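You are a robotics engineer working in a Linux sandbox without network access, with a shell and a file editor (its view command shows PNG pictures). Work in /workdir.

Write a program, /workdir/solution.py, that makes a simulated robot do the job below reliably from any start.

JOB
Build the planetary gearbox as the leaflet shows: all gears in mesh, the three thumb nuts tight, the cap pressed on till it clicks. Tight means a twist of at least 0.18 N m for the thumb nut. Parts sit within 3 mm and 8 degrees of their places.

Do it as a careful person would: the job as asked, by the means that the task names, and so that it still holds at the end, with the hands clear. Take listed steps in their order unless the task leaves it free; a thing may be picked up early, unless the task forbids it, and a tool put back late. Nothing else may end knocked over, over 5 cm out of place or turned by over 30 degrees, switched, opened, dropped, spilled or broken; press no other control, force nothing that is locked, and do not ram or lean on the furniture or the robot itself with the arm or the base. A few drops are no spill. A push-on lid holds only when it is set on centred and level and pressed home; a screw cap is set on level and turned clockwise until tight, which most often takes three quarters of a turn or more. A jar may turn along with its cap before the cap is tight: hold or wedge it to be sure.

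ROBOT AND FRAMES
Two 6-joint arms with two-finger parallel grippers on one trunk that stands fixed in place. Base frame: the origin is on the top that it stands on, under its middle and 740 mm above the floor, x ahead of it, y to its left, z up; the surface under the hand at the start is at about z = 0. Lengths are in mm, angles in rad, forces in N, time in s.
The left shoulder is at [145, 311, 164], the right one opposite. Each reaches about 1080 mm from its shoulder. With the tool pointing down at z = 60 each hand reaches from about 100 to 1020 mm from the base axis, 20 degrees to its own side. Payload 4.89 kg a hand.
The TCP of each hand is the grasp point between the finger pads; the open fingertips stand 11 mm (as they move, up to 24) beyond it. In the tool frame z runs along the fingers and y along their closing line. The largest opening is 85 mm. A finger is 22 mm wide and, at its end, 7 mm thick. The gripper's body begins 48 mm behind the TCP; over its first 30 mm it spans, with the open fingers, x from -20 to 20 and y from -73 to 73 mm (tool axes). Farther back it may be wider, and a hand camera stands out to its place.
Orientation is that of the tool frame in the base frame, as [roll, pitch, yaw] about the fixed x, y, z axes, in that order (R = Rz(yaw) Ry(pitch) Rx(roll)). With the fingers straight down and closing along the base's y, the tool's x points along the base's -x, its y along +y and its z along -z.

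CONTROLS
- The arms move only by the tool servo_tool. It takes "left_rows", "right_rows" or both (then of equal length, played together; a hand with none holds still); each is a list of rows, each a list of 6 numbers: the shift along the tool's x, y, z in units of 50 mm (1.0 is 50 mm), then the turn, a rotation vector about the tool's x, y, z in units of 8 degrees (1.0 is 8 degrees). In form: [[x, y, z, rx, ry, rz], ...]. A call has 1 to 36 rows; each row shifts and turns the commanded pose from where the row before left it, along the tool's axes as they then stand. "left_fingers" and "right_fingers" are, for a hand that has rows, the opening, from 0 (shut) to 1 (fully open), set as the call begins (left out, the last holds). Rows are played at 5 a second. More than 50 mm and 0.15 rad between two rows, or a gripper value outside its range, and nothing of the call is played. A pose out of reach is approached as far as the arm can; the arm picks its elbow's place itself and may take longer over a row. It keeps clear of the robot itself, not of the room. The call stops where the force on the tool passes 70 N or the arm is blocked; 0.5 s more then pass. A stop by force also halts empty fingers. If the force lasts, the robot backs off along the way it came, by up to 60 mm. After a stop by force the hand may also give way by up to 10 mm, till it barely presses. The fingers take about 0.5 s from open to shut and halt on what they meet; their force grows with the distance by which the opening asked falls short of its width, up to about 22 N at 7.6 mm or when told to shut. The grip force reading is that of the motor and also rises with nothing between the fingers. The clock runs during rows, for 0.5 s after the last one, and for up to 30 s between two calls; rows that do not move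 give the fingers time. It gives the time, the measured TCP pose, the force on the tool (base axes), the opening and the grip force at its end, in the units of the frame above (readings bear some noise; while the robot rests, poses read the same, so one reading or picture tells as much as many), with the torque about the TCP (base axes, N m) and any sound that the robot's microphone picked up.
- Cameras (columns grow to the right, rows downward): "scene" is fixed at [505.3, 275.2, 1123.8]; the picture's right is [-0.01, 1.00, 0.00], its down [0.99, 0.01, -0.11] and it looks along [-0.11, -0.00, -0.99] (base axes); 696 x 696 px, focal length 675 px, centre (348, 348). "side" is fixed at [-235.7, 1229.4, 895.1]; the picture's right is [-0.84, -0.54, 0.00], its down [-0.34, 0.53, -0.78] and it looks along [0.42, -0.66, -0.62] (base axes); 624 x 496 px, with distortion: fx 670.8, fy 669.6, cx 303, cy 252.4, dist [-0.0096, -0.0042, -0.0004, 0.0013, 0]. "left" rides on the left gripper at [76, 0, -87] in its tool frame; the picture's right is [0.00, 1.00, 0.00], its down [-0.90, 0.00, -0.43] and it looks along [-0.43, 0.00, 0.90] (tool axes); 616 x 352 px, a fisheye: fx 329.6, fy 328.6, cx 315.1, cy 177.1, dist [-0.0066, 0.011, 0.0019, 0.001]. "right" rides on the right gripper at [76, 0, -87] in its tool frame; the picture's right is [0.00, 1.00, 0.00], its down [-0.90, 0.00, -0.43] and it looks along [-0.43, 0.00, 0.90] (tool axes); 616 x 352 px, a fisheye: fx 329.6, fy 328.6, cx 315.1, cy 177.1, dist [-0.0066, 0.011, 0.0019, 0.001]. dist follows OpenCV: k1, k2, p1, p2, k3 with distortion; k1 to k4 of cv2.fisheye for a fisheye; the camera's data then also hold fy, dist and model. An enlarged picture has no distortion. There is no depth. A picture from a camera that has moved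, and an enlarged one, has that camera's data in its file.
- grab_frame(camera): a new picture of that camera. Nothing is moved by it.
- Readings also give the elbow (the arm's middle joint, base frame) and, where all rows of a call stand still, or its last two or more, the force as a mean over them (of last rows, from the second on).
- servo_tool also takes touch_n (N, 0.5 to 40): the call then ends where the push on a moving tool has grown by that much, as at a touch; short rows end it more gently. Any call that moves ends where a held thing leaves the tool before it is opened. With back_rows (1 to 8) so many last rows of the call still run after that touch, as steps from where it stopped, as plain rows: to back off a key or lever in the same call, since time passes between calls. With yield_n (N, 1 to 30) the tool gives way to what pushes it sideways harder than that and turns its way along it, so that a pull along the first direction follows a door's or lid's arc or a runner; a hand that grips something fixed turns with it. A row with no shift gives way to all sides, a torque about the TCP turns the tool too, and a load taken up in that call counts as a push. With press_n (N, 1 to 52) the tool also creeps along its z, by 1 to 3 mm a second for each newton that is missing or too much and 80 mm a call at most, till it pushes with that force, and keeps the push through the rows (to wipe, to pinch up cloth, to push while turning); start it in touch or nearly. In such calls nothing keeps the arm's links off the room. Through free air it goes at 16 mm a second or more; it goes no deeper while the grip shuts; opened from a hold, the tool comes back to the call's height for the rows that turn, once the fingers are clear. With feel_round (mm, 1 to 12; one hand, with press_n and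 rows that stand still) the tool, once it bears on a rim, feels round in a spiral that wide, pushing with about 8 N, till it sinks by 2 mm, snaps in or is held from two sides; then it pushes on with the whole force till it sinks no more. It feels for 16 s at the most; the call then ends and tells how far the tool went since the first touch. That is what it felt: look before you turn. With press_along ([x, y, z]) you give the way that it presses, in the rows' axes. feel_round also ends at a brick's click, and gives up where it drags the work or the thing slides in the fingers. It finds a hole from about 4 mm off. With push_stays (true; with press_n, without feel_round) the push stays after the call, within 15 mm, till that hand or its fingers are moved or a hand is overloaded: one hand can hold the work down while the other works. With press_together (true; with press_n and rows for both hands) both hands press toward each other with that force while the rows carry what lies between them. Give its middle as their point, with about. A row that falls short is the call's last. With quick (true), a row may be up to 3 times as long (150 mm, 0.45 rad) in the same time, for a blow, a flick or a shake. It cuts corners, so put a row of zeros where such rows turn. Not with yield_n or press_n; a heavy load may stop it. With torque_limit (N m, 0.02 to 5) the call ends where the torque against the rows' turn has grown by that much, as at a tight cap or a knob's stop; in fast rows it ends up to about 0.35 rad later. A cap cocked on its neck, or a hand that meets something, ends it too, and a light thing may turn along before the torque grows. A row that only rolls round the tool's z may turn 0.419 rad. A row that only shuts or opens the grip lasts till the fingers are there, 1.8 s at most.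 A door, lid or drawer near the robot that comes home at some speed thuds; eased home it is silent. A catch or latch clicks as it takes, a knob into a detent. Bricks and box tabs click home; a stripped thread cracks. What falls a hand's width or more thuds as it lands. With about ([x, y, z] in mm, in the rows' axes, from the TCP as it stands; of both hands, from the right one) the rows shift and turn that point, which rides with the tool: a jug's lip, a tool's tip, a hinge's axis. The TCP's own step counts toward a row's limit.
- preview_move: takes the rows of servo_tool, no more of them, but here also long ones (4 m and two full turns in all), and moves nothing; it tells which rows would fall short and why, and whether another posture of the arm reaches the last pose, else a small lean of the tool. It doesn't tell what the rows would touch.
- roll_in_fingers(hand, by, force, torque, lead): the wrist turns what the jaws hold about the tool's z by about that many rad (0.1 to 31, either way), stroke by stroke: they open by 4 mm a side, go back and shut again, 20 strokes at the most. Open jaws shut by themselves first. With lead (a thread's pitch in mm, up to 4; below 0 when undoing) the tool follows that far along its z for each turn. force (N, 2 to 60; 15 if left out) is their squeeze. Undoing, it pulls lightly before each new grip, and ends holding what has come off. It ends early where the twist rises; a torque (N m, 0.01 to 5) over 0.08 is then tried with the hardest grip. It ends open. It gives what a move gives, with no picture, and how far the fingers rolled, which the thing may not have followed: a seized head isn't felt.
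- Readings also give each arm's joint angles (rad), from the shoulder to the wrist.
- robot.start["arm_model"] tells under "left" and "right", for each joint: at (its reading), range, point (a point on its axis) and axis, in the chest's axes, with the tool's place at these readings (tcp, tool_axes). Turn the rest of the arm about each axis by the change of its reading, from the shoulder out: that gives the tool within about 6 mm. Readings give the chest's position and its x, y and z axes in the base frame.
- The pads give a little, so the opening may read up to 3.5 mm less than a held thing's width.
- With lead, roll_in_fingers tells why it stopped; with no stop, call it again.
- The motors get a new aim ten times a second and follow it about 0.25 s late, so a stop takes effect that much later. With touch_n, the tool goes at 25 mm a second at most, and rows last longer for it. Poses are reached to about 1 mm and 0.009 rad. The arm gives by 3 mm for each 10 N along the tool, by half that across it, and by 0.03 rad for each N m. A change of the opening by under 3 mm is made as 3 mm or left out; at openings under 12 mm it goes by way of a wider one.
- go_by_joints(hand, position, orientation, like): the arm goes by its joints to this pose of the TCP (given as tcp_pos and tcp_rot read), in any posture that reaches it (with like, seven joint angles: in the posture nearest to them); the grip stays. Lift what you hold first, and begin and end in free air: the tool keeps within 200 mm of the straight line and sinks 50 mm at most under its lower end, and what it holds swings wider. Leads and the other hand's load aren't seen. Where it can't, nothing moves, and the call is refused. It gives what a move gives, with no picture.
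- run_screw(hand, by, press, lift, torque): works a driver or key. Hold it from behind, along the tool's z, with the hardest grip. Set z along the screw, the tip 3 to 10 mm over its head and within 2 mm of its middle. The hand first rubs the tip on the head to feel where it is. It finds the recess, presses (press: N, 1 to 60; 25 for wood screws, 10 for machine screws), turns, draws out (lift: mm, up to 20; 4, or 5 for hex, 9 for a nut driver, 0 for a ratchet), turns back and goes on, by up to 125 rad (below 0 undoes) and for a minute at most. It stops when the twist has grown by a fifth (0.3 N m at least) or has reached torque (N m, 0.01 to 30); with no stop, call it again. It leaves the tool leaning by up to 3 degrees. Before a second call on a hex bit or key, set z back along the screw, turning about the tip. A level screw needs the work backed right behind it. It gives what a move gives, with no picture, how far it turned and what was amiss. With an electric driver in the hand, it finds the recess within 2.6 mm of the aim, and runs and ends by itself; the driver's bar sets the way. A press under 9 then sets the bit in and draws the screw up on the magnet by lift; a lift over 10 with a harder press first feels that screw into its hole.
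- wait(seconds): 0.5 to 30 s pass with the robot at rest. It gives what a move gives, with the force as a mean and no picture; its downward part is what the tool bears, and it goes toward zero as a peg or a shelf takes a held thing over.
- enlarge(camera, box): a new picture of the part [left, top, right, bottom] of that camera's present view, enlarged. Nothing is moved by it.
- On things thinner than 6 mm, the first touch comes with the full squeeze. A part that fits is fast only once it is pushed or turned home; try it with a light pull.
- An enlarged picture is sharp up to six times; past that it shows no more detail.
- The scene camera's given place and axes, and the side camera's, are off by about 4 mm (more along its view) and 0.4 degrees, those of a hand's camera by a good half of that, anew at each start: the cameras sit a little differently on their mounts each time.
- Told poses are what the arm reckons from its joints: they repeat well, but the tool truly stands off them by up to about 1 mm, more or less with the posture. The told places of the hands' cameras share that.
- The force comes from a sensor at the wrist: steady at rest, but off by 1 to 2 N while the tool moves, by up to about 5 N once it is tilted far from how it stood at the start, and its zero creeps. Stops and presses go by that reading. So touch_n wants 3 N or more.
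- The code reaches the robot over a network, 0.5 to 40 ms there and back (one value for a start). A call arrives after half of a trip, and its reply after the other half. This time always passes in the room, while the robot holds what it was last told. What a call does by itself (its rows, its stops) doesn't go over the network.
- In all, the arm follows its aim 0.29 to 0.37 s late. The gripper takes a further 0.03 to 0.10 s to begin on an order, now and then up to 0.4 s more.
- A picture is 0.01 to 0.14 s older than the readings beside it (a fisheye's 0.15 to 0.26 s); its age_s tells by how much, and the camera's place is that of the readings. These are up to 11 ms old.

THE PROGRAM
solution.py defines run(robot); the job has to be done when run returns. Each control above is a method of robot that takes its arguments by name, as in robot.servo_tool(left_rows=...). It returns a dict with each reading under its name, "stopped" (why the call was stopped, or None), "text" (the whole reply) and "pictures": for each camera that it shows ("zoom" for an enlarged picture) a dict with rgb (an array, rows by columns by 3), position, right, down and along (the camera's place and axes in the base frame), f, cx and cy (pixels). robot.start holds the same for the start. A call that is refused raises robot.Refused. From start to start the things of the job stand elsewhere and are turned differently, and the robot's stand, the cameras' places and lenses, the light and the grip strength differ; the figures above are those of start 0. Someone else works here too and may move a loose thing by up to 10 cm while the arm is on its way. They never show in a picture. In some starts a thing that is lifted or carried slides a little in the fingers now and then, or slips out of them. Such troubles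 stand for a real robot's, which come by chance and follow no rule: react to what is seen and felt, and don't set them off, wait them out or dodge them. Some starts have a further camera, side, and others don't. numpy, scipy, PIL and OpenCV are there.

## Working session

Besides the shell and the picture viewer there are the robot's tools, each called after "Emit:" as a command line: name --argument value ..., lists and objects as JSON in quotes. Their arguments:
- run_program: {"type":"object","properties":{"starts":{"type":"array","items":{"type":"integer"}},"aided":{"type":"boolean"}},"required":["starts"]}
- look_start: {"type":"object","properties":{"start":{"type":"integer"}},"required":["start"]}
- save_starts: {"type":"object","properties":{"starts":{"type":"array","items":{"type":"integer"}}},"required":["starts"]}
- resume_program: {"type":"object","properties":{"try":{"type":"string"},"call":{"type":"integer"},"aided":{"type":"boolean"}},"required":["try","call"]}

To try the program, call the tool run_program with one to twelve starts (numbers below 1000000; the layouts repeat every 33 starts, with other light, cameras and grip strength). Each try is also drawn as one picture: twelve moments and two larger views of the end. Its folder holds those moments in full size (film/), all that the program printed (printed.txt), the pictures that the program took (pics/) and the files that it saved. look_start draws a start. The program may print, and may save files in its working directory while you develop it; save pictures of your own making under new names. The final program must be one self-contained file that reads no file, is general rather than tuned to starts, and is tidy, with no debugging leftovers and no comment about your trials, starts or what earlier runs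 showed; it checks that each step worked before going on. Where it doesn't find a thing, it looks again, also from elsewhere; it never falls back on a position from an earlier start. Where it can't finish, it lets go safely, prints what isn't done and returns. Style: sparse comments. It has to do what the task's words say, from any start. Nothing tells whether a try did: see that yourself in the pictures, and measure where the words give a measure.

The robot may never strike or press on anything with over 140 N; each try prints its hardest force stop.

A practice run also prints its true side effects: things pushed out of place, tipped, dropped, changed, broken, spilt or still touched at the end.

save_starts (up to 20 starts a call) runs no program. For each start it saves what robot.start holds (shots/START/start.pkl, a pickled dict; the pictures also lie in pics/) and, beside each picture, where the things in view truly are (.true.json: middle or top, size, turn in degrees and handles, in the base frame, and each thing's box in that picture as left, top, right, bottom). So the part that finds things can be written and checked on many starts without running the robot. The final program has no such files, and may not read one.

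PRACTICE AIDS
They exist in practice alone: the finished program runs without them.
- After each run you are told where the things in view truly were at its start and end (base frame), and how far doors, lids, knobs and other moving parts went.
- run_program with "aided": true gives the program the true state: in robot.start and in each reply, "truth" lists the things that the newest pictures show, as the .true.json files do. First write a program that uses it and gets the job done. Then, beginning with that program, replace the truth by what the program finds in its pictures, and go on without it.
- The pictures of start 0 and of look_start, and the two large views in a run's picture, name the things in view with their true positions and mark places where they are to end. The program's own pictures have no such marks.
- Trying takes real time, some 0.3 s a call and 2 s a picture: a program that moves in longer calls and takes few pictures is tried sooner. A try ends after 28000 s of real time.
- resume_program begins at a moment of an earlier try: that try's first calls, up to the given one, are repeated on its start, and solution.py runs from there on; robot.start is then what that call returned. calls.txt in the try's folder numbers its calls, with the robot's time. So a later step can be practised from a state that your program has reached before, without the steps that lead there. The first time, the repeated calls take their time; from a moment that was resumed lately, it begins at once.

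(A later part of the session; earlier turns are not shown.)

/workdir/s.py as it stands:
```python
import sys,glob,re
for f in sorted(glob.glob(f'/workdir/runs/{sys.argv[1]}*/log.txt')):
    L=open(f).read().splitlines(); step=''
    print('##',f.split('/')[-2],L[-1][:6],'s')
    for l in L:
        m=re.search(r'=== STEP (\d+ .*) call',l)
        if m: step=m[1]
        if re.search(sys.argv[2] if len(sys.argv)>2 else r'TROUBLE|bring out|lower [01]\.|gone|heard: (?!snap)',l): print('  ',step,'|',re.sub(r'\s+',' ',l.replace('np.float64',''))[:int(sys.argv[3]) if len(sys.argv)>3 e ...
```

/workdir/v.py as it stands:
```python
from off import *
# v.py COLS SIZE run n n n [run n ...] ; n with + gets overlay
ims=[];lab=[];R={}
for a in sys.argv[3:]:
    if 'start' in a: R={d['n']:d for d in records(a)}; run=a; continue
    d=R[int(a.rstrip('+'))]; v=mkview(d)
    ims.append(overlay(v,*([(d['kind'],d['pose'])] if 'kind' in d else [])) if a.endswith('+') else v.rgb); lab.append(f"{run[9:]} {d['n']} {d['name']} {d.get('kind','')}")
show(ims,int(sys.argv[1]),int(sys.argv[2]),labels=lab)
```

Emit:
run_program --starts '[39,38,100,101,102,103,106,107,108,109,110,111]'

```text
start 39: the program ran to its end; ended at 1180 s after 637 calls; force stops 0; side effects: none; picture: runs/027_start39/film.png
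truly, at the start (base frame, mm): gearbox base middle [312.0, -97.0, 54.0], turned 94.0 degrees; ring gear middle [143.0, 33.0, 12.0], turned -3.0 degrees; ring gear middle [620.0, 226.0, 12.0], turned -97.0 degrees; output carrier middle [396.0, -296.0, 24.0], turned 176.0 degrees; middle carrier middle [404.0, -579.0, 20.0], turned 107.0 degrees; planet gear middle [173.0, -104.0, 9.0], turned -119.0 degrees; planet gear middle [364.0, -381.0, 9.0], turned 8.0 degrees; planet gear middle [225.0, -230.0, 9.0], turned -138.0 degrees; planet gear middle [445.0, -414.0, 9.0], turned 92.0 degrees; planet gear middle [297.0, -390.0, 9.0], turned -60.0 degrees; planet gear middle [540.0, -453.0, 9.0], turned -118.0 degrees; sun gear middle [302.0, -272.0, 28.0], turned 112.0 degrees; gearbox lid middle [354.0, 93.0, 8.0], turned -43.0 degrees; ball bearing middle [244.0, 280.0, 4.0], turned -161.0 degrees; ball bearing middle [265.0, 221.0, 4.0], turned -95.0 degrees; gearbox crank middle [471.0, -358.0, 16.0], turned -175.0 degrees
truly, at the end (base frame, mm): gearbox base middle [311.0, -98.0, 54.0], turned 94.0 degrees; ring gear middle [319.0, -91.0, 59.0], turned -26.0 degrees; ring gear middle [320.0, -103.0, 83.0], turned -146.0 degrees; output carrier middle [323.0, -97.0, 45.0], turned 94.0 degrees; middle carrier middle [311.0, -91.0, 72.0], turned -145.0 degrees; planet gear middle [299.0, -72.0, 61.0], turned -12.0 degrees; planet gear middle [345.0, -95.0, 61.0], turned 170.0 degrees; planet gear middle [345.0, -95.0, 85.0], turned -162.0 degrees; planet gear middle [303.0, -124.0, 61.0], turned 140.0 degrees; planet gear middle [298.0, -73.0, 85.0], turned 47.0 degrees; planet gear middle [303.0, -124.0, 85.0], turned -71.0 degrees; sun gear middle [315.0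, -97.0, 104.0], turned 37.0 degrees; gearbox lid middle [309.0, -98.0, 102.0], turned 94.0 degrees; ball bearing middle [315.0, -97.0, 109.0], turned 68.0 degrees; ball bearing middle [316.0, -97.0, 43.0], turned 148.0 degrees; gearbox crank middle [313.0, -81.0, 128.0], turned 98.0 degrees

start 38: the program ran to its end; ended at 1361 s after 707 calls; force stops 0; side effects: none; picture: runs/027_start38/film.png
truly, at the start (base frame, mm): gearbox base middle [270.0, 50.0, 54.0], turned -90.0 degrees; ring gear middle [199.0, 220.0, 12.0], turned 26.0 degrees; ring gear middle [258.0, 408.0, 12.0], turned -32.0 degrees; output carrier middle [118.0, 67.0, 24.0], turned -94.0 degrees; middle carrier middle [324.0, -237.0, 20.0], turned -89.0 degrees; planet gear middle [327.0, -312.0, 9.0], turned -12.0 degrees; planet gear middle [89.0, -18.0, 9.0], turned 149.0 degrees; planet gear middle [265.0, -330.0, 9.0], turned 40.0 degrees; planet gear middle [385.0, 114.0, 9.0], turned -67.0 degrees; planet gear middle [161.0, -77.0, 9.0], turned -77.0 degrees; planet gear middle [193.0, -198.0, 9.0], turned 130.0 degrees; sun gear middle [285.0, -427.0, 28.0], turned 77.0 degrees; gearbox lid middle [375.0, 263.0, 8.0], turned 0.0 degrees; ball bearing middle [513.0, 469.0, 4.0], turned 6.0 degrees; ball bearing middle [489.0, 407.0, 4.0], turned 28.0 degrees; gearbox crank middle [275.0, -69.0, 16.0], turned -163.0 degrees
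truly, at the end (base frame, mm): gearbox base middle [270.0, 50.0, 54.0], turned -91.0 degrees; ring gear middle [272.0, 50.0, 59.0], turned -91.0 degrees; ring gear middle [272.0, 50.0, 83.0], turned -90.0 degrees; output carrier middle [269.0, 56.0, 45.0], turned 150.0 degrees; middle carrier middle [270.0, 43.0, 72.0], turned 32.0 degrees; planet gear middle [281.0, 23.0, 61.0], turned -106.0 degrees; planet gear middle [281.0, 24.0, 85.0], turned 101.0 degrees; planet gear middle [280.0, 75.0, 85.0], turned -79.0 degrees; planet gear middle [280.0, 75.0, 61.0], turned 134.0 degrees; planet gear middle [235.0, 49.0, 61.0], turned 73.0 degrees; planet gear middle [236.0, 48.0, 85.0], turned -109.0 degrees; sun gear middle [266.0, 49.0, 104.0], turned 38.0 degrees; gearbox lid middle [262.0, 55.0, 102.0], turned 29.0 degrees; ball bearing middle [266.0, 49.0, 109.0], turned -44.0 degrees; ball bearing middle [265.0, 50.0, 43.0], turned 89.0 degrees; gearbox crank middle [275.0, -69.0, 16.0], turned -163.0 degrees
Stopped because the nut cannot be taken where it lies. Not fitted: nut, crank, cap

start 100: the program ran to its end; ended at 1229 s after 641 calls; force stops 0; side effects: none; picture: runs/027_start100/film.png
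truly, at the start (base frame, mm): gearbox base middle [325.0, 91.0, 54.0], turned -89.0 degrees; ring gear middle [255.0, 263.0, 12.0], turned -93.0 degrees; ring gear middle [258.0, 452.0, 12.0], turned -27.0 degrees; output carrier middle [119.0, 181.0, 24.0], turned -164.0 degrees; middle carrier middle [173.0, -52.0, 20.0], turned -150.0 degrees; planet gear middle [369.0, -137.0, 9.0], turned 149.0 degrees; planet gear middle [444.0, 83.0, 9.0], turned 175.0 degrees; planet gear middle [470.0, -140.0, 9.0], turned -58.0 degrees; planet gear middle [440.0, -260.0, 9.0], turned 110.0 degrees; planet gear middle [280.0, -264.0, 9.0], turned -44.0 degrees; planet gear middle [306.0, -99.0, 9.0], turned -163.0 degrees; sun gear middle [159.0, -150.0, 28.0], turned -136.0 degrees; gearbox lid middle [429.0, 353.0, 8.0], turned -7.0 degrees; ball bearing middle [560.0, 377.0, 4.0], turned -59.0 degrees; ball bearing middle [519.0, 172.0, 4.0], turned -17.0 degrees; gearbox crank middle [592.0, -141.0, 16.0], turned -73.0 degrees
truly, at the end (base frame, mm): gearbox base middle [326.0, 93.0, 54.0], turned -89.0 degrees; ring gear middle [317.0, 88.0, 59.0], turned 151.0 degrees; ring gear middle [318.0, 99.0, 83.0], turned 31.0 degrees; output carrier middle [325.0, 87.0, 45.0], turned 31.0 degrees; middle carrier middle [314.0, 94.0, 72.0], turned -89.0 degrees; planet gear middle [337.0, 68.0, 85.0], turned -136.0 degrees; planet gear middle [336.0, 120.0, 61.0], turned 17.0 degrees; planet gear middle [336.0, 120.0, 85.0], turned 135.0 degrees; planet gear middle [292.0, 93.0, 85.0], turned 74.0 degrees; planet gear middle [337.0, 68.0, 61.0], turned 44.0 degrees; planet gear middle [291.0, 93.0, 61.0], turned 135.0 degrees; sun gear middle [321.0, 94.0, 104.0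], turned -146.0 degrees; gearbox lid middle [318.0, 99.0, 102.0], turned 31.0 degrees; ball bearing middle [321.0, 94.0, 109.0], turned -148.0 degrees; ball bearing middle [321.0, 93.0, 43.0], turned -105.0 degrees; gearbox crank middle [322.0, 78.0, 128.0], turned -86.0 degrees

start 101: the program ran to its end; ended at 1266 s after 633 calls; force stops 0; side effects: none; picture: runs/027_start101/film.png
truly, at the start (base frame, mm): gearbox base middle [329.0, 64.0, 54.0], turned -83.0 degrees; ring gear middle [249.0, 267.0, 12.0], turned -85.0 degrees; ring gear middle [228.0, 445.0, 12.0], turned 124.0 degrees; output carrier middle [96.0, 46.0, 24.0], turned -82.0 degrees; middle carrier middle [238.0, -226.0, 20.0], turned 166.0 degrees; planet gear middle [203.0, -138.0, 9.0], turned 104.0 degrees; planet gear middle [185.0, 56.0, 9.0], turned -78.0 degrees; planet gear middle [456.0, 93.0, 9.0], turned -70.0 degrees; planet gear middle [476.0, 188.0, 9.0], turned -149.0 degrees; planet gear middle [257.0, -339.0, 9.0], turned 131.0 degrees; planet gear middle [432.0, -211.0, 9.0], turned -140.0 degrees; sun gear middle [338.0, -298.0, 28.0], turned 157.0 degrees; gearbox lid middle [417.0, 312.0, 8.0], turned -24.0 degrees; ball bearing middle [561.0, 462.0, 4.0], turned -110.0 degrees; ball bearing middle [453.0, 485.0, 4.0], turned 109.0 degrees; gearbox crank middle [275.0, -105.0, 16.0], turned 108.0 degrees
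truly, at the end (base frame, mm): gearbox base middle [328.0, 63.0, 54.0], turned -83.0 degrees; ring gear middle [320.0, 57.0, 59.0], turned 157.0 degrees; ring gear middle [319.0, 68.0, 83.0], turned 37.0 degrees; output carrier middle [325.0, 69.0, 45.0], turned 157.0 degrees; middle carrier middle [325.0, 70.0, 72.0], turned 159.0 degrees; planet gear middle [293.0, 59.0, 61.0], turned -129.0 degrees; planet gear middle [341.0, 39.0, 61.0], turned 21.0 degrees; planet gear middle [333.0, 90.0, 85.0], turned 136.0 degrees; planet gear middle [334.0, 90.0, 61.0], turned 50.0 degrees; planet gear middle [341.0, 40.0, 85.0], turned -103.0 degrees; planet gear middle [293.0, 58.0, 85.0], turned -163.0 degrees; sun gear middle [323.0, 63.0, 104.0], turned 106.0 degrees; gearbox lid middle [320.0, 57.0, 102.0], turned 157.0 degrees; ball bearing middle [323.0, 63.0, 109.0], turned 136.0 degrees; ball bearing middle [323.0, 63.0, 43.0], turned 116.0 degrees; gearbox crank middle [328.0, 47.0, 128.0], turned -74.0 degrees

start 102: the program ran to its end; ended at 1395 s after 707 calls; force stops 0; side effects: none; picture: runs/027_start102/film.png
truly, at the start (base frame, mm): gearbox base middle [410.0, -6.0, 54.0], turned 21.0 degrees; ring gear middle [145.0, 111.0, 12.0], turned 33.0 degrees; ring gear middle [365.0, 326.0, 12.0], turned 153.0 degrees; output carrier middle [467.0, -175.0, 24.0], turned 60.0 degrees; middle carrier middle [357.0, -288.0, 20.0], turned 101.0 degrees; planet gear middle [254.0, -112.0, 9.0], turned -74.0 degrees; planet gear middle [108.0, -132.0, 9.0], turned -84.0 degrees; planet gear middle [38.0, -213.0, 9.0], turned 125.0 degrees; planet gear middle [430.0, -275.0, 9.0], turned -103.0 degrees; planet gear middle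 [165.0, -246.0, 9.0], turned 31.0 degrees; planet gear middle [245.0, -24.0, 9.0], turned -32.0 degrees; sun gear middle [260.0, -170.0, 28.0], turned 106.0 degrees; gearbox lid middle [629.0, 354.0, 8.0], turned -109.0 degrees; ball bearing middle [433.0, 183.0, 4.0], turned 71.0 degrees; ball bearing middle [318.0, 190.0, 4.0], turned -84.0 degrees; gearbox crank middle [229.0, -339.0, 16.0], turned -152.0 degrees
truly, at the end (base frame, mm): gearbox base middle [410.0, -6.0, 54.0], turned 20.0 degrees; ring gear middle [418.0, -12.0, 59.0], turned -99.0 degrees; ring gear middle [409.0, -4.0, 83.0], turned 20.0 degrees; output carrier middle [414.0, -18.0, 45.0], turned 21.0 degrees; middle carrier middle [414.0, -17.0, 72.0], turned 20.0 degrees; planet gear middle [382.0, -5.0, 61.0], turned -143.0 degrees; planet gear middle [430.0, 12.0, 61.0], turned -55.0 degrees; planet gear middle [382.0, -5.0, 85.0], turned -83.0 degrees; planet gear middle [422.0, -39.0, 61.0], turned 155.0 degrees; planet gear middle [421.0, -38.0, 85.0], turned 126.0 degrees; planet gear middle [431.0, 12.0, 85.0], turned 7.0 degrees; sun gear middle [411.0, -10.0, 104.0], turned -42.0 degrees; gearbox lid middle [409.0, -4.0, 102.0], turned 21.0 degrees; ball bearing middle [411.0, -10.0, 109.0], turned 3.0 degrees; ball bearing middle [412.0, -11.0, 43.0], turned -93.0 degrees; gearbox crank middle [427.0, -5.0, 128.0], turned 18.0 degrees

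start 103: the program ran to its end; ended at 1243 s after 637 calls; force stops 0; side effects: none; picture: runs/027_start103/film.png
truly, at the start (base frame, mm): gearbox base middle [317.0, 18.0, 54.0], turned -92.0 degrees; ring gear middle [182.0, 213.0, 12.0], turned -153.0 degrees; ring gear middle [256.0, 408.0, 12.0], turned -164.0 degrees; output carrier middle [421.0, 166.0, 24.0], turned 60.0 degrees; middle carrier middle [434.0, -182.0, 20.0], turned -174.0 degrees; planet gear middle [436.0, 62.0, 9.0], turned -79.0 degrees; planet gear middle [323.0, -343.0, 9.0], turned 175.0 degrees; planet gear middle [461.0, -68.0, 9.0], turned -25.0 degrees; planet gear middle [244.0, -222.0, 9.0], turned 126.0 degrees; planet gear middle [323.0, -186.0, 9.0], turned -20.0 degrees; planet gear middle [530.0, -195.0, 9.0], turned 3.0 degrees; sun gear middle [81.0, -152.0, 28.0], turned 62.0 degrees; gearbox lid middle [414.0, 294.0, 8.0], turned 89.0 degrees; ball bearing middle [380.0, 421.0, 4.0], turned -55.0 degrees; ball bearing middle [552.0, 360.0, 4.0], turned 152.0 degrees; gearbox crank middle [168.0, -366.0, 16.0], turned -109.0 degrees
truly, at the end (base frame, mm): gearbox base middle [317.0, 18.0, 54.0], turned -92.0 degrees; ring gear middle [309.0, 24.0, 59.0], turned 28.0 degrees; ring gear middle [309.0, 12.0, 83.0], turned 148.0 degrees; output carrier middle [316.0, 24.0, 45.0], turned 148.0 degrees; middle carrier middle [316.0, 11.0, 72.0], turned 29.0 degrees; planet gear middle [327.0, -8.0, 85.0], turned 11.0 degrees; planet gear middle [282.0, 19.0, 61.0], turned -48.0 degrees; planet gear middle [328.0, 43.0, 85.0], turned 161.0 degrees; planet gear middle [327.0, -9.0, 61.0], turned -167.0 degrees; planet gear middle [328.0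, 43.0, 61.0], turned 162.0 degrees; planet gear middle [283.0, 18.0, 85.0], turned 10.0 degrees; sun gear middle [312.0, 17.0, 104.0], turned 62.0 degrees; gearbox lid middle [319.0, 18.0, 102.0], turned -92.0 degrees; ball bearing middle [312.0, 17.0, 109.0], turned -43.0 degrees; ball bearing middle [312.0, 18.0, 43.0], turned -44.0 degrees; gearbox crank middle [305.0, 3.0, 128.0], turned -118.0 degrees

start 106: the program ran to its end; ended at 1338 s after 685 calls; force stops 0; side effects: none; picture: runs/027_start106/film.png
truly, at the start (base frame, mm): gearbox base middle [374.0, 18.0, 54.0], turned -77.0 degrees; ring gear middle [170.0, 184.0, 12.0], turned -10.0 degrees; ring gear middle [303.0, 355.0, 12.0], turned 166.0 degrees; output carrier middle [588.0, -298.0, 24.0], turned -23.0 degrees; middle carrier middle [312.0, -420.0, 20.0], turned -83.0 degrees; planet gear middle [401.0, -260.0, 9.0], turned -165.0 degrees; planet gear middle [179.0, 52.0, 9.0], turned 114.0 degrees; planet gear middle [104.0, -68.0, 9.0], turned -4.0 degrees; planet gear middle [224.0, -156.0, 9.0], turned 165.0 degrees; planet gear middle [453.0, -396.0, 9.0], turned -58.0 degrees; planet gear middle [232.0, -95.0, 9.0], turned 117.0 degrees; sun gear middle [192.0, -286.0, 28.0], turned 117.0 degrees; gearbox lid middle [574.0, 344.0, 8.0], turned 149.0 degrees; ball bearing middle [436.0, 201.0, 4.0], turned -55.0 degrees; ball bearing middle [296.0, 176.0, 4.0], turned 113.0 degrees; gearbox crank middle [40.0, -129.0, 16.0], turned -121.0 degrees
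truly, at the end (base frame, mm): gearbox base middle [375.0, 21.0, 54.0], turned -78.0 degrees; ring gear middle [377.0, 21.0, 83.0], turned -78.0 degrees; ring gear middle [377.0, 21.0, 59.0], turned -78.0 degrees; output carrier middle [363.0, 18.0, 45.0], turned -78.0 degrees; middle carrier middle [373.0, 26.0, 72.0], turned 163.0 degrees; planet gear middle [379.0, 48.0, 85.0], turned 56.0 degrees; planet gear middle [380.0, 48.0, 61.0], turned -34.0 degrees; planet gear middle [391.0, -3.0, 61.0], turned -153.0 degrees; planet gear middle [341.0, 13.0, 61.0], turned 116.0 degrees; planet gear middle [342.0, 12.0, 85.0], turned -67.0 degrees; planet gear middle [391.0, -2.0, 85.0], turned -124.0 degrees; sun gear middle [371.0, 19.0, 104.0], turned 166.0 degrees; gearbox lid middle [366.0, 25.0, 102.0], turned 42.0 degrees; ball bearing middle [371.0, 20.0, 109.0], turned 0.0 degrees; ball bearing middle [370.0, 20.0, 43.0], turned -175.0 degrees; gearbox crank middle [375.0, 4.0, 128.0], turned -74.0 degrees

start 107: the program ran to its end; ended at 1400 s after 708 calls; force stops 1, the hardest at 70 N; side effects: none; picture: runs/027_start107/film.png
truly, at the start (base frame, mm): gearbox base middle [216.0, -38.0, 54.0], turned -85.0 degrees; ring gear middle [192.0, 135.0, 12.0], turned -90.0 degrees; ring gear middle [0.0, 228.0, 12.0], turned 173.0 degrees; output carrier middle [213.0, -333.0, 24.0], turned 94.0 degrees; middle carrier middle [332.0, -286.0, 20.0], turned -107.0 degrees; planet gear middle [186.0, -205.0, 9.0], turned -5.0 degrees; planet gear middle [287.0, -513.0, 9.0], turned -82.0 degrees; planet gear middle [218.0, -459.0, 9.0], turned -98.0 degrees; planet gear middle [64.0, 102.0, 9.0], turned 153.0 degrees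; planet gear middle [251.0, -156.0, 9.0], turned -123.0 degrees; planet gear middle [55.0, -166.0, 9.0], turned 63.0 degrees; sun gear middle [408.0, -175.0, 28.0], turned -137.0 degrees; gearbox lid middle [366.0, 185.0, 8.0], turned -5.0 degrees; ball bearing middle [319.0, 366.0, 4.0], turned -120.0 degrees; ball bearing middle [435.0, 325.0, 4.0], turned 140.0 degrees; gearbox crank middle [99.0, -297.0, 16.0], turned -38.0 degrees
truly, at the end (base frame, mm): gearbox base middle [217.0, -38.0, 54.0], turned -86.0 degrees; ring gear middle [209.0, -45.0, 59.0], turned 154.0 degrees; ring gear middle [209.0, -45.0, 83.0], turned 154.0 degrees; output carrier middle [215.0, -32.0, 45.0], turned 154.0 degrees; middle carrier middle [215.0, -33.0, 72.0], turned 155.0 degrees; planet gear middle [229.0, -64.0, 85.0], turned 78.0 degrees; planet gear middle [225.0, -12.0, 85.0], turned -42.0 degrees; planet gear middle [182.0, -41.0, 85.0], turned 136.0 degrees; planet gear middle [229.0, -64.0, 61.0], turned -101.0 degrees; planet gear middle [182.0, -41.0, 61.0], turned 169.0 degrees; planet gear middle [225.0, -12.0, 61.0], turned -40.0 degrees; sun gear middle [212.0, -39.0, 104.0], turned 37.0 degrees; gearbox lid middle [209.0, -45.0, 102.0], turned 154.0 degrees; ball bearing middle [212.0, -39.0, 109.0], turned -41.0 degrees; ball bearing middle [212.0, -39.0, 43.0], turned -20.0 degrees; gearbox crank middle [214.0, -55.0, 128.0], turned -83.0 degrees

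start 108: the program ran to its end; ended at 1304 s after 723 calls; force stops 1, the hardest at 70 N; side effects: none; picture: runs/027_start108/film.png
truly, at the start (base frame, mm): gearbox base middle [311.0, 199.0, 54.0], turned -93.0 degrees; ring gear middle [216.0, 376.0, 12.0], turned 9.0 degrees; ring gear middle [189.0, 559.0, 12.0], turned 132.0 degrees; output carrier middle [481.0, 7.0, 24.0], turned 114.0 degrees; middle carrier middle [474.0, 107.0, 20.0], turned 10.0 degrees; planet gear middle [273.0, 53.0, 9.0], turned 105.0 degrees; planet gear middle [155.0, 202.0, 9.0], turned 164.0 degrees; planet gear middle [285.0, -119.0, 9.0], turned -98.0 degrees; planet gear middle [358.0, -29.0, 9.0], turned -110.0 degrees; planet gear middle [131.0, 116.0, 9.0], turned 81.0 degrees; planet gear middle [406.0, -112.0, 9.0], turned 152.0 degrees; sun gear middle [512.0, -96.0, 28.0], turned -116.0 degrees; gearbox lid middle [393.0, 420.0, 8.0], turned -66.0 degrees; ball bearing middle [386.0, 567.0, 4.0], turned 51.0 degrees; ball bearing middle [633.0, 474.0, 4.0], turned -121.0 degrees; gearbox crank middle [165.0, -82.0, 16.0], turned -150.0 degrees
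truly, at the end (base frame, mm): gearbox base middle [311.0, 201.0, 54.0], turned -94.0 degrees; ring gear middle [304.0, 207.0, 59.0], turned 25.0 degrees; ring gear middle [313.0, 201.0, 83.0], turned -94.0 degrees; output carrier middle [309.0, 194.0, 45.0], turned 25.0 degrees; middle carrier middle [299.0, 202.0, 72.0], turned -97.0 degrees; planet gear middle [277.0, 204.0, 61.0], turned 73.0 degrees; planet gear middle [277.0, 205.0, 85.0], turned -42.0 degrees; planet gear middle [318.0, 174.0, 85.0], turned -13.0 degrees; planet gear middle [319.0, 174.0, 61.0], turned 162.0 degrees; planet gear middle [324.0, 226.0, 61.0], turned -79.0 degrees; planet gear middle [325.0, 225.0, 85.0], turned 16.0 degrees; sun gear middle [306.0, 201.0, 104.0], turned -47.0 degrees; gearbox lid middle [313.0, 201.0, 102.0], turned -94.0 degrees; ball bearing middle [306.0, 202.0, 43.0], turned -115.0 degrees; ball bearing middle [306.0, 201.0, 109.0], turned -95.0 degrees; gearbox crank middle [302.0, 185.0, 128.0], turned -105.0 degrees

start 109: the program ran to its end; ended at 1329 s after 662 calls; force stops 0; side effects: none; picture: runs/027_start109/film.png
truly, at the start (base frame, mm): gearbox base middle [320.0, 298.0, 54.0], turned -91.0 degrees; ring gear middle [292.0, 485.0, 12.0], turned -90.0 degrees; ring gear middle [127.0, 640.0, 12.0], turned 29.0 degrees; output carrier middle [165.0, 277.0, 24.0], turned -140.0 degrees; middle carrier middle [346.0, -139.0, 20.0], turned -173.0 degrees; planet gear middle [433.0, 7.0, 9.0], turned -9.0 degrees; planet gear middle [274.0, 156.0, 9.0], turned 92.0 degrees; planet gear middle [64.0, -68.0, 9.0], turned -146.0 degrees; planet gear middle [295.0, 79.0, 9.0], turned -146.0 degrees; planet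 gear middle [206.0, -155.0, 9.0], turned 170.0 degrees; planet gear middle [201.0, 146.0, 9.0], turned -16.0 degrees; sun gear middle [552.0, -50.0, 28.0], turned -176.0 degrees; gearbox lid middle [448.0, 521.0, 8.0], turned -30.0 degrees; ball bearing middle [181.0, 444.0, 4.0], turned -19.0 degrees; ball bearing middle [405.0, 684.0, 4.0], turned 120.0 degrees; gearbox crank middle [446.0, 207.0, 16.0], turned -34.0 degrees
truly, at the end (base frame, mm): gearbox base middle [320.0, 300.0, 54.0], turned -92.0 degrees; ring gear middle [312.0, 306.0, 59.0], turned 28.0 degrees; ring gear middle [312.0, 295.0, 83.0], turned 148.0 degrees; output carrier middle [308.0, 301.0, 45.0], turned -92.0 degrees; middle carrier middle [308.0, 300.0, 72.0], turned -91.0 degrees; planet gear middle [286.0, 301.0, 85.0], turned 162.0 degrees; planet gear middle [329.0, 274.0, 61.0], turned 13.0 degrees; planet gear middle [330.0, 274.0, 85.0], turned 12.0 degrees; planet gear middle [331.0, 326.0, 61.0], turned 73.0 degrees; planet gear middle [331.0, 326.0, 85.0], turned 12.0 degrees; planet gear middle [285.0, 301.0, 61.0], turned 133.0 degrees; sun gear middle [315.0, 300.0, 104.0], turned -90.0 degrees; gearbox lid middle [322.0, 300.0, 102.0], turned -92.0 degrees; ball bearing middle [316.0, 300.0, 109.0], turned -141.0 degrees; ball bearing middle [315.0, 300.0, 43.0], turned -78.0 degrees; gearbox crank middle [315.0, 284.0, 128.0], turned -91.0 degrees

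start 110: the program ran to its end; ended at 1267 s after 653 calls; force stops 0; side effects: none; picture: runs/027_start110/film.png
truly, at the start (base frame, mm): gearbox base middle [167.0, -37.0, 54.0], turned -7.0 degrees; ring gear middle [259.0, 123.0, 12.0], turned -91.0 degrees; ring gear middle [205.0, 289.0, 12.0], turned -35.0 degrees; output carrier middle [314.0, -168.0, 29.0], turned -150.0 degrees; middle carrier middle [484.0, -419.0, 20.0], turned -178.0 degrees; planet gear middle [436.0, -184.0, 9.0], turned 94.0 degrees; planet gear middle [193.0, -352.0, 9.0], turned -59.0 degrees; planet gear middle [336.0, -494.0, 9.0], turned -148.0 degrees; planet gear middle [412.0, -362.0, 9.0], turned 94.0 degrees; planet gear middle [24.0, -242.0, 9.0], turned -39.0 degrees; planet gear middle [152.0, -530.0, 9.0], turned -58.0 degrees; sun gear middle [45.0, -146.0, 28.0], turned 123.0 degrees; gearbox lid middle [354.0, -21.0, 8.0], turned 87.0 degrees; ball bearing middle [366.0, 316.0, 4.0], turned 144.0 degrees; ball bearing middle [419.0, 242.0, 4.0], turned -39.0 degrees; gearbox crank middle [205.0, -259.0, 16.0], turned 86.0 degrees
truly, at the end (base frame, mm): gearbox base middle [168.0, -35.0, 54.0], turned -7.0 degrees; ring gear middle [161.0, -43.0, 59.0], turned 113.0 degrees; ring gear middle [168.0, -34.0, 83.0], turned -7.0 degrees; output carrier middle [174.0, -37.0, 45.0], turned 114.0 degrees; middle carrier middle [161.0, -35.0, 72.0], turned -127.0 degrees; planet gear middle [164.0, -69.0, 61.0], turned 127.0 degrees; planet gear middle [164.0, -69.0, 85.0], turned -174.0 degrees; planet gear middle [195.0, -28.0, 61.0], turned 37.0 degrees; planet gear middle [143.0, -22.0, 61.0], turned 38.0 degrees; planet gear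 middle [143.0, -22.0, 85.0], turned 98.0 degrees; planet gear middle [195.0, -28.0, 85.0], turned 95.0 degrees; sun gear middle [167.0, -40.0, 104.0], turned -124.0 degrees; gearbox lid middle [161.0, -42.0, 102.0], turned 113.0 degrees; ball bearing middle [168.0, -39.0, 109.0], turned -43.0 degrees; ball bearing middle [167.0, -40.0, 43.0], turned 105.0 degrees; gearbox crank middle [184.0, -41.0, 128.0], turned -5.0 degrees

start 111: the program ran to its end; ended at 1460 s after 791 calls; force stops 0; side effects: none; picture: runs/027_start111/film.png
truly, at the start (base frame, mm): gearbox base middle [242.0, 178.0, 54.0], turned -89.0 degrees; ring gear middle [517.0, 431.0, 12.0], turned -165.0 degrees; ring gear middle [313.0, 457.0, 12.0], turned -41.0 degrees; output carrier middle [368.0, -50.0, 30.0], turned -90.0 degrees; middle carrier middle [458.0, -235.0, 20.0], turned 80.0 degrees; planet gear middle [248.0, -246.0, 9.0], turned 153.0 degrees; planet gear middle [329.0, -368.0, 9.0], turned 46.0 degrees; planet gear middle [408.0, -327.0, 9.0], turned 16.0 degrees; planet gear middle [135.0, -120.0, 9.0], turned -124.0 degrees; planet gear middle [360.0, -149.0, 9.0], turned 16.0 degrees; planet gear middle [135.0, -254.0, 9.0], turned -169.0 degrees; sun gear middle [270.0, -59.0, 28.0], turned -78.0 degrees; gearbox lid middle [407.0, 123.0, 8.0], turned 100.0 degrees; ball bearing middle [399.0, 234.0, 4.0], turned -146.0 degrees; ball bearing middle [482.0, 308.0, 4.0], turned 57.0 degrees; gearbox crank middle [226.0, -365.0, 16.0], turned -63.0 degrees
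truly, at the end (base frame, mm): gearbox base middle [245.0, 178.0, 54.0], turned -89.0 degrees; ring gear middle [237.0, 172.0, 83.0], turned 151.0 degrees; ring gear middle [237.0, 172.0, 59.0], turned 151.0 degrees; output carrier middle [244.0, 184.0, 45.0], turned 151.0 degrees; middle carrier middle [244.0, 184.0, 72.0], turned 153.0 degrees; planet gear middle [257.0, 152.0, 85.0], turned 72.0 degrees; planet gear middle [211.0, 177.0, 61.0], turned -165.0 degrees; planet gear middle [211.0, 175.0, 85.0], turned -20.0 degrees; planet gear middle [256.0, 152.0, 61.0], turned 165.0 degrees; planet gear middle [255.0, 203.0, 61.0], turned -135.0 degrees; planet gear middle [254.0, 204.0, 85.0], turned -108.0 degrees; sun gear middle [241.0, 177.0, 104.0], turned 39.0 degrees; gearbox lid middle [237.0, 171.0, 102.0], turned 151.0 degrees; ball bearing middle [240.0, 177.0, 43.0], turned 82.0 degrees; ball bearing middle [241.0, 177.0, 109.0], turned 132.0 degrees; gearbox crank middle [244.0, 161.0, 128.0], turned -81.0 degrees
```

```bash
cd /workdir; python3 s.py 027 | cut -c1-1200
```

```text
## 027_start100  3284  s
   2 ring |  586 lower 0.8 left [0.77 0.29 3.24]
   2 ring |  601 lower 1.2 left [ 0.27 -0.11 2.94]
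   2 ring |  614 lower 1.8 left [-0.73 0.29 2.44]
   2 ring |  614 TROUBLE the ring did not go in
## 027_start101  3251  s
   4 planet |  657 TROUBLE the planet could not be lifted: stopped in row 7 (left hand): the held thing left the tool; the commanded pose is now the measured one
## 027_start102  3720  s
    |  117 gone nut [ 565.24 -284.93 -0. ]
    |  165 gone nut [ 329.76 -383.95 0. ]
   12 lid |  1408 bring out lid right 0.76 [ -8.28 -30.91 0. ] [ 5.52 -1.48 11.4 ]
   14 nut |  2272 TROUBLE the nut is not seated
   15 nut |  2504 play right 10 {} [317.2 -59.8 159.4] err [-55.77 -2.63 -20.52] F [-0.8 -0.5 -0.5] w 0.0 stopped in row 6 (right hand): the held thing left the t
   15 nut |  2504 TROUBLE the right arm did not get there: stopped in row 6 (right hand): the held thing left the tool; the commanded pose is now the measured one
## 027_start103  3254  s
   0 bearing |  379 lower 0.8 left [ 0.39 -0.24 -0.74]
   16 nut |  2495 TROUBLE the right arm has no clear way
   17 crank |  2908 bring out crank left 0.38 [ -0. -16. 0.] [ 2.98 -0. 5.79]
   17 crank |  2940 TROUBLE the left arm cannot work there
   17 crank |  2941 bring out crank right 0.58 [ -0. -48. 0.] [ 5.66 -0. 11.01]
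## 027_start106  3455  s
   0 bearing |  378 TROUBLE the bearing is not where it was seen
   2 ring |  613 lower 0.8 left [ 1.11 -0.58 1.48]
   2 ring |  628 lower 1.2 left [ 0.41 -0.38 1.38]
   12 lid |  1457 bring out lid left 0.32 [ 16. -27.71 0. ] [ 4.95 2.86 11.4 ]
   15 nut |  2302 TROUBLE the nut is not where it was seen
## 027_start107  3684  s
   1 output carrier |  450 gone crank [ 86.2 -287.8 0.01]
   2 ring |  535 TROUBLE the ring is not where it was seen
   10 planet |  1286 bring out planet right 0.2 [-8.28 30.91 0. ] [-4.85 -1.3 17.01]
   11 sun |  1449 gone crank [ 86.12 -284.17 -0.03]
   13 bearing |  1639 bring out bearing right 0.42 [16. -0. 0.] [0. 3.11 3.56]
   17 crank |  3385 bring out crank left 0.31 [-15.45 -4.14 0. ] [36.77 -2.86 14.88]
   17 crank |  3557 lower 0.8 left [ 0.6 -0.31 1.15]
## 027_start108  3534  s
   1 output carrier |  470 gone middle carrier [474.9 118.5 -0.07]
   5 planet |  833 lower 0.8 left [-0.33 0.53 -1.17]
   7 ring |  924 TROUBLE the left arm cannot work there
   7 ring |  931 TROUBLE the left arm cannot work there
   7 ring |  932 bring out ring left 0.07 [-5.47 15.04 0. ] [ 13.81 -46.59 11.67]
   7 ring |  941 gone planet [162.69 205.58 -0.02]
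   9 planet |  1213 gone nut [ 341.84 -223.13 -0. ]
   12 lid |  1513 gone nut [472.55 199.29 -0.06]
   14 nut |  2286 TROUBLE the nut is not seated
   15 nut |  2576 TROUBLE the nut is not seated
   18 cap |  3414 gone nut [184.45 -65.37 -0. ]
## 027_start109  3375  s
   0 bearing |  426 lower 0.8 left [0.01 0.03 1.08]
   9 planet |  1151 play left 33 {} [268.5 195.5 153.8] err [-62.11 -78.33 -14.44] F [-0.4 0.2 -0.4] w 0.0 stopped in row 10 (left hand): the held thing left the to
   9 planet |  1151 TROUBLE the left arm did not get there: stopped in row 10 (left hand): the held thing left the tool; the commanded pose is now the measured one
   11 sun |  1503 lower 0.8 left [-0.13 -0.22 0.26]
   13 bearing |  1616 bring out bearing left 0.44 [-12.42 46.36 0. ] [-5.79 -1.55 8.91]
## 027_start110  3269  s
   3 planet |  680 lower 0.8 left [ 0.27 0.51 -1.13]
   4 planet |  785 lower 0.8 left [-0.54 -0.2 -0.67]
   7 ring |  930 TROUBLE the left arm cannot make room
   10 planet |  1200 bring out planet right 0.29 [16. 27.71 -0. ] [-4.35 2.51 17.01]
   10 planet |  1300 gone nut [456.53 -75.24 -0.03]
   16 nut |  2592 bring out nut right 15549.24 [44.35 18.37 -0. ] [-2.22 5.35 15.89]
   16 nut |  2592 TROUBLE the nut cannot be taken where it lies
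## 027_start111  3917  s
    |  106 gone nut [ 479.67 -112.52 -0.07]
   0 bearing |  412 lower 0.8 left [ 0.29 -0.01 1.16]
   8 planet |  1016 gone crank [ 217.43 -355.97 0.03]
   9 planet |  1134 TROUBLE the right arm cannot make room
   9 planet |  1156 TROUBLE the right arm cannot make room
   14 nut |  1754 play left 36 {} [398.4 214.6 139.6] err [ 94.14 33.68 -37.46] F [ 0.5 -0.8 -0.7] w 0.0 stopped in row 19 (left hand): the held thing left the to
   14 nut |  1754 TROUBLE the left arm did not get there: stopped in row 19 (left hand): the held thing left the tool; the commanded pose is now the measured one
   14 nut |  2160 TROUBLE the nut is not seated
   16 nut |  2892 bring out nut left 1.33 [ 18.37 -44.35 0. ] [ 5.35 2.22 15.89]
   16 nut |  3099 TROUBLE the nut is not seated
   16 nut |  3222 TROUBLE the nut is not seated
   16 nut |  3534 TROUBLE the nut is not seated
   17 crank |  3732 TROUBLE the crank is not where it was seen
## 027_start38  3305  s
   0 bearing |  369 bring out bearing left 0.14 [ 4.14 -15.45 0. ] [3. 0.8 3.56]
   0 bearing |  426 gone cap [486.38 401.92 -0.01]
   5 planet |  846 gone cap [ 94.96 -148.61 -0.01]
   13 bearing |  1532 bring out bearing left 0.29 [30.91 -8.28 0. ] [1.38 5.13 8.04]
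   13 bearing |  1570 TROUBLE the bearing could not be lifted: stopped in row 5 (left hand): the held thing left the tool; the commanded pose is now the measured one
   13 bearing |  1583 bring out bearing left 0.32 [30.91 -8.28 0. ] [1.38 5.13 8.04]
   16 nut |  2711 TROUBLE the right arm did not get there: stopped in row 8 (right hand): the held thing left the tool; the commanded pose is now the measured one
   16 nut |  2724 bring out nut right 4.53 [ 18.37 -44.35 0. ] [ 5.35 2.22 15.89]
   16 nut |  2724 TROUBLE the nut cannot be taken where it lies
   16 nut |  2822 bring out nut right 2.19 [-14.78 6.12 0. ] [-1.16 -2.8 10.62]
   16 nut |  2852 TROUBLE the nut is not where it was seen
   16 nut |  2878 bring out nut right 52.18 [ 18.37 -44.35 0. ] [ 5.35 2.22 15.89]
   16 nut |  2878 TROUBLE the nut cannot be taken where it lies
   16 nut |  2977 bring out nut right 2.18 [-14.78 6.12 0. ] [-1.16 -2.8 10.62]
   16 nut |  3020 TROUBLE the nut is not where it was seen
   16 nut |  3071 bring out nut left 3122.47 [18.37 44.35 -0. ] [-5.35 2.22 15.89]
   16 nut |  3071 TROUBLE the nut cannot be taken where it lies
   16 nut |  3114 bring out nut right 3559.3 [-44.35 18.37 0. ] [-2.22 -5.35 15.89]
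   16 nut |  3114 TROUBLE the nut cannot be taken where it lies
   16 nut |  3165 bring out nut left 3308.92 [-44.35 -18.37 0. ] [ 2.22 -5.35 15.89]
   16 nut |  3165 TROUBLE the nut cannot be taken where it lies
   16 nut |  3214 bring out nut left 3207.65 [18.37 44.35 -0. ] [-5.35 2.22 15.89]
   16 nut |  3214 TROUBLE the nut cannot be taken where it lies
   16 nut |  3256 bring out nut left 3435.6 [-44.35 18.37 0. ] [-2.22 -5.35 15.89]
   16 nut |  3256 TROUBLE the nut cannot be taken where it lies
   16 nut |  3285 bring out nut right 46.65 [ 18.37 -44.35 0. ] [ 5.35 2.22 15.89]
   16 nut |  3285 TROUBLE the nut cannot be taken where it lies
   16 nut |  3305 bring out nut right 8.2 [ 18.37 -44.35 0. ] [ 5.35 2.22 15.89]
   16 nut |  3305 TROUBLE the nut cannot be taken where it lies
## 027_start39  3067  s
    |  114 gone nut [ 463.85 -191.85 -0.02]
    |  151 gone nut [ 486.4 -253.21 -0.01]
    |  153 gone nut [ 465.25 -194.81 -0.04]
   18 cap |  2838 bring out cap left 0.45 [-15.45 4.14 0. ] [0.27 1.02 5.42]
```

```bash
cd /workdir && grep -n "STEP 16" -A130 runs/027_start38/log.txt | grep -v "  play\|park" | cut -c1-200 | head -70
```

```text
683: 2680 === STEP 16 nut call 575
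684- 2681 fetch nut right [379.38 -86.17  -0.07] cost 0.11 unavoidable 0.1 [np.float64(0.18), np.float64(0.11)]
685- 2681 travel right [379.38 -86.17  98.57] yaw 58.05 extra 0.0 20
687- 2690 locate 221 nut 0.91 0.91 moved [ 1.13 -3.19  0.25] free z 0.26 tilt 0.14 [380.51 -89.37   0.19] 36.11
689- 2695 locate 222 nut 0.91 0.91 moved [-0.13  0.09 -0.13] free z 0.08 tilt 0.04 [380.38 -89.28   0.06] 36.1
693- 2703 hold 223 nut 0.86 0.86 [-0.21 -0.04 -0.22  0.15 -0.14  0.  ] [-0.16 -0.05 -0.28  0.3  -0.12  0.07]
694- 2703 travel right [234.79  -3.04 180.03] yaw -113.05 extra 0.0 37
698- 2711 TROUBLE the right arm did not get there: stopped in row 8 (right hand): the held thing left the tool; the commanded pose is now the measured one
700- 2715 travel right [363.7 -79.2 330. ] yaw 90.0 extra 0.0 5
702- 2721 examine 225 right [ 516.71 -188.98    8.5 ] [('nut', 0.29), ('bearing', 0.0)] [ 504.33 -190.53    5.95] 10.46
703- 2724 examine 226 right [382.33 -83.44   8.5 ] [('nut', 0.59), ('bearing', 0.0)] [370.66 -83.9   12.19] -78.69
704- 2724 fetch nut right [370.66 -83.9   12.19] cost 1839.12 unavoidable 0.1 [np.float64(1839.19), np.float64(1839.12)]
705- 2724 bring out nut right 4.53 [ 18.37 -44.35   0.  ] [ 5.35  2.22 15.89]
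706- 2724 TROUBLE the nut cannot be taken where it lies
707- 2730 examine 228 scene [382.49 -81.24   8.5 ] [('nut', 0.46), ('bearing', 0.0)] [370.66 -82.33  12.16] -79.56
708- 2734 examine 230 side [381.88 -74.85   8.5 ] [('nut', 0.45), ('bearing', 0.0)] [368.44 -79.36  12.16] -79.3
709- 2735 travel right [379.05 -82.52 345.  ] yaw 90.0 extra 0.0 1
711- 2741 examine 232 right [ 514.85 -190.      8.5 ] [('nut', 0.34), ('bearing', 0.0)] [ 501.51 -186.98    5.94] 0.11
712- 2755 rummage 233 nut 0.52 [287.55 -69.66 -24.08] 10.71
713- 2755 travel right [379.05 -82.52 345.  ] yaw -120.0 extra 0.0 30
715- 2787 rummage 235 nut 0.5 [295.57 -74.61  44.56] 157.55
716- 2787 travel right [379.05 -82.52 345.  ] yaw -30.0 extra 0.0 18
718- 2821 rummage 237 nut 0.57 [305.31 -68.42  85.58] 97.0
719- 2822 fetch nut right [305.31 -68.42  85.58] cost 5.32 unavoidable 0.1 [np.float64(6.25), np.float64(5.32)]
720- 2822 bring out nut right 2.19 [-14.78   6.12   0.  ] [-1.16 -2.8  10.62]
721- 2822 travel right [ 312.39 -101.54  130.3 ] yaw 35.17 extra 0.0 53
724- 2852 locate 239 nut 0.28 0.18 moved [-12.91   2.99 -85.45] free z 19.88 tilt 92.44 [292.4  -65.43   0.13] -126.86
725- 2852 TROUBLE the nut is not where it was seen
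727- 2860 examine 241 scene [242.04 103.5    4.  ] [('bearing', 0.0), ('crank', 0.16)] [258.87 106.75  -0.  ] -136.44
728- 2862 examine 242 scene [381.64 -81.51   8.5 ] [('nut', 0.48), ('bearing', 0.0)] [370.64 -82.27  12.16] -79.78
729- 2865 travel right [265.37  49.29 431.02] yaw 90.0 extra 0.0 17
731- 2874 examine 245 right [ 520.48 -196.4     8.5 ] [('nut', 0.29), ('bearing', 0.0)] [ 509.82 -197.46    5.95] 14.49
732- 2877 examine 246 right [383.74 -84.03   8.5 ] [('nut', 0.57), ('bearing', 0.0)] [371.26 -83.44  12.16] -79.97
733- 2877 fetch nut right [371.26 -83.44  12.16] cost 2346.22 unavoidable 0.1 [np.float64(2346.29), np.float64(2346.22)]
734- 2878 bring out nut right 52.18 [ 18.37 -44.35   0.  ] [ 5.35  2.22 15.89]
735- 2878 TROUBLE the nut cannot be taken where it lies
736- 2883 examine 248 scene [242.03 102.84   4.  ] [('bearing', 0.0), ('crank', 0.22)] [270.9  115.52   0.  ] -163.69
737- 2885 examine 249 scene [382.22 -80.95   8.5 ] [('nut', 0.3), ('bearing', 0.0)] [370.7  -82.39  12.16] -79.38
738- 2890 examine 251 side [381.87 -74.85   8.5 ] [('nut', 0.45), ('bearing', 0.0)] [368.45 -79.35  12.16] -79.2
739- 2890 travel right [379.63 -81.98 345.  ] yaw 90.0 extra 0.0 7
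741- 2898 examine 253 right [ 515.3  -190.06    8.5 ] [('nut', 0.34), ('bearing', 0.0)] [ 501.54 -186.9     5.94] -2.51
742- 2912 rummage 254 nut 0.51 [286.48 -66.85 -28.93] 8.07
743- 2912 travel right [379.63 -81.98 345.  ] yaw -120.0 extra 0.0 30
745- 2944 rummage 256 nut 0.48 [283.42 -94.45  11.73] 77.6
746- 2944 travel right [379.63 -81.98 345.  ] yaw -30.0 extra 0.0 18
748- 2976 rummage 258 nut 0.56 [305.74 -68.03  84.82] 97.08
749- 2977 fetch nut right [305.74 -68.03  84.82] cost 5.43 unavoidable 0.1 [np.float64(6.34), np.float64(5.43)]
750- 2977 bring out nut right 2.18 [-14.78   6.12   0.  ] [-1.16 -2.8  10.62]
751- 2977 travel right [ 312.87 -101.14  129.51] yaw 35.14 extra 0.0 53
754- 3020 locate 260 nut 0.25 0.05 moved [-19.89  17.52 -84.87] free z 86.86 tilt 91.6 [285.85 -50.5   -0.05] 15.15
755- 3020 TROUBLE the nut is not where it was seen
757- 3034 examine 262 scene [381.38 -81.53   8.5 ] [('nut', 0.48), ('bearing', 0.0)] [370.66 -82.34  12.16] -79.76
758- 3040 examine 264 side [397.95  57.36   8.5 ] [('nut', 0.21), ('bearing', 0.0)] [409.87  29.85  12.16] 92.5
759- 3040 travel right [265.37  49.29 431.02] yaw 90.0 extra 0.0 17
761- 3055 examine 266 right [384.92 -83.17   8.5 ] [('nut', 0.54), ('bearing', 0.0)] [371.6  -83.29  12.17] -79.43
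762- 3070 rummage 267 nut 0.75 [266.8   44.87  90.48] 170.7
763- 3070 fetch nut left [266.8   44.87  90.48] cost 5204.84 unavoidable 0.1 [np.float64(5204.84), np.float64(5204.87)]
764- 3071 bring out nut left 3122.47 [18.37 44.35 -0.  ] [-5.35  2.22 15.89]
765- 3071 TROUBLE the nut cannot be taken where it lies
766- 3088 examine 270 side [381.87 -74.85   8.5 ] [('nut', 0.45), ('bearing', 0.0)] [368.45 -79.35  12.16] -79.61
767- 3089 travel right [265.37  49.29 431.02] yaw 90.0 extra 0.0 1
769- 3097 examine 272 right [384.94 -83.12   8.5 ] [('nut', 0.54), ('bearing', 0.0)] [371.62 -83.35  12.16] -78.73
770- 3113 rummage 273 nut 0.75 [266.6   44.49  89.59] 172.77
771- 3113 fetch nut left [266.6   44.49  89.59] cost 5233.5 unavoidable 0.1 [np.float64(5233.5), np.float64(5233.59)]
772- 3114 bring out nut right 3559.3 [-44.35  18.37   0.  ] [-2.22 -5.35 15.89]
773- 3114 TROUBLE the nut cannot be taken where it lies
774- 3135 examine 276 side [381.12 -74.82   8.5 ] [('nut', 0.45), ('bearing', 0.0)] [368.52 -79.34  12.16] -79.64
775- 3137 examine 277 side [ 797.44 -234.22    6.  ] [('cap', 0.02)] [ 797.99 -242.25    0.  ] 0.0
776- 3137 travel right [265.37  49.29 431.02] yaw 90.0 extra 0.0 1
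778- 3149 examine 279 right [384.27 -83.85   8.5 ] [('nut', 0.55), ('bearing', 0.0)] [371.61 -83.17  12.17] -79.59
```

```bash
cd /workdir && python3 v.py 4 380 027_start38 226 226+ 228 230 233+ 237+ 246 246+ 267+ 239 266 272
```

```text
(no output)
```

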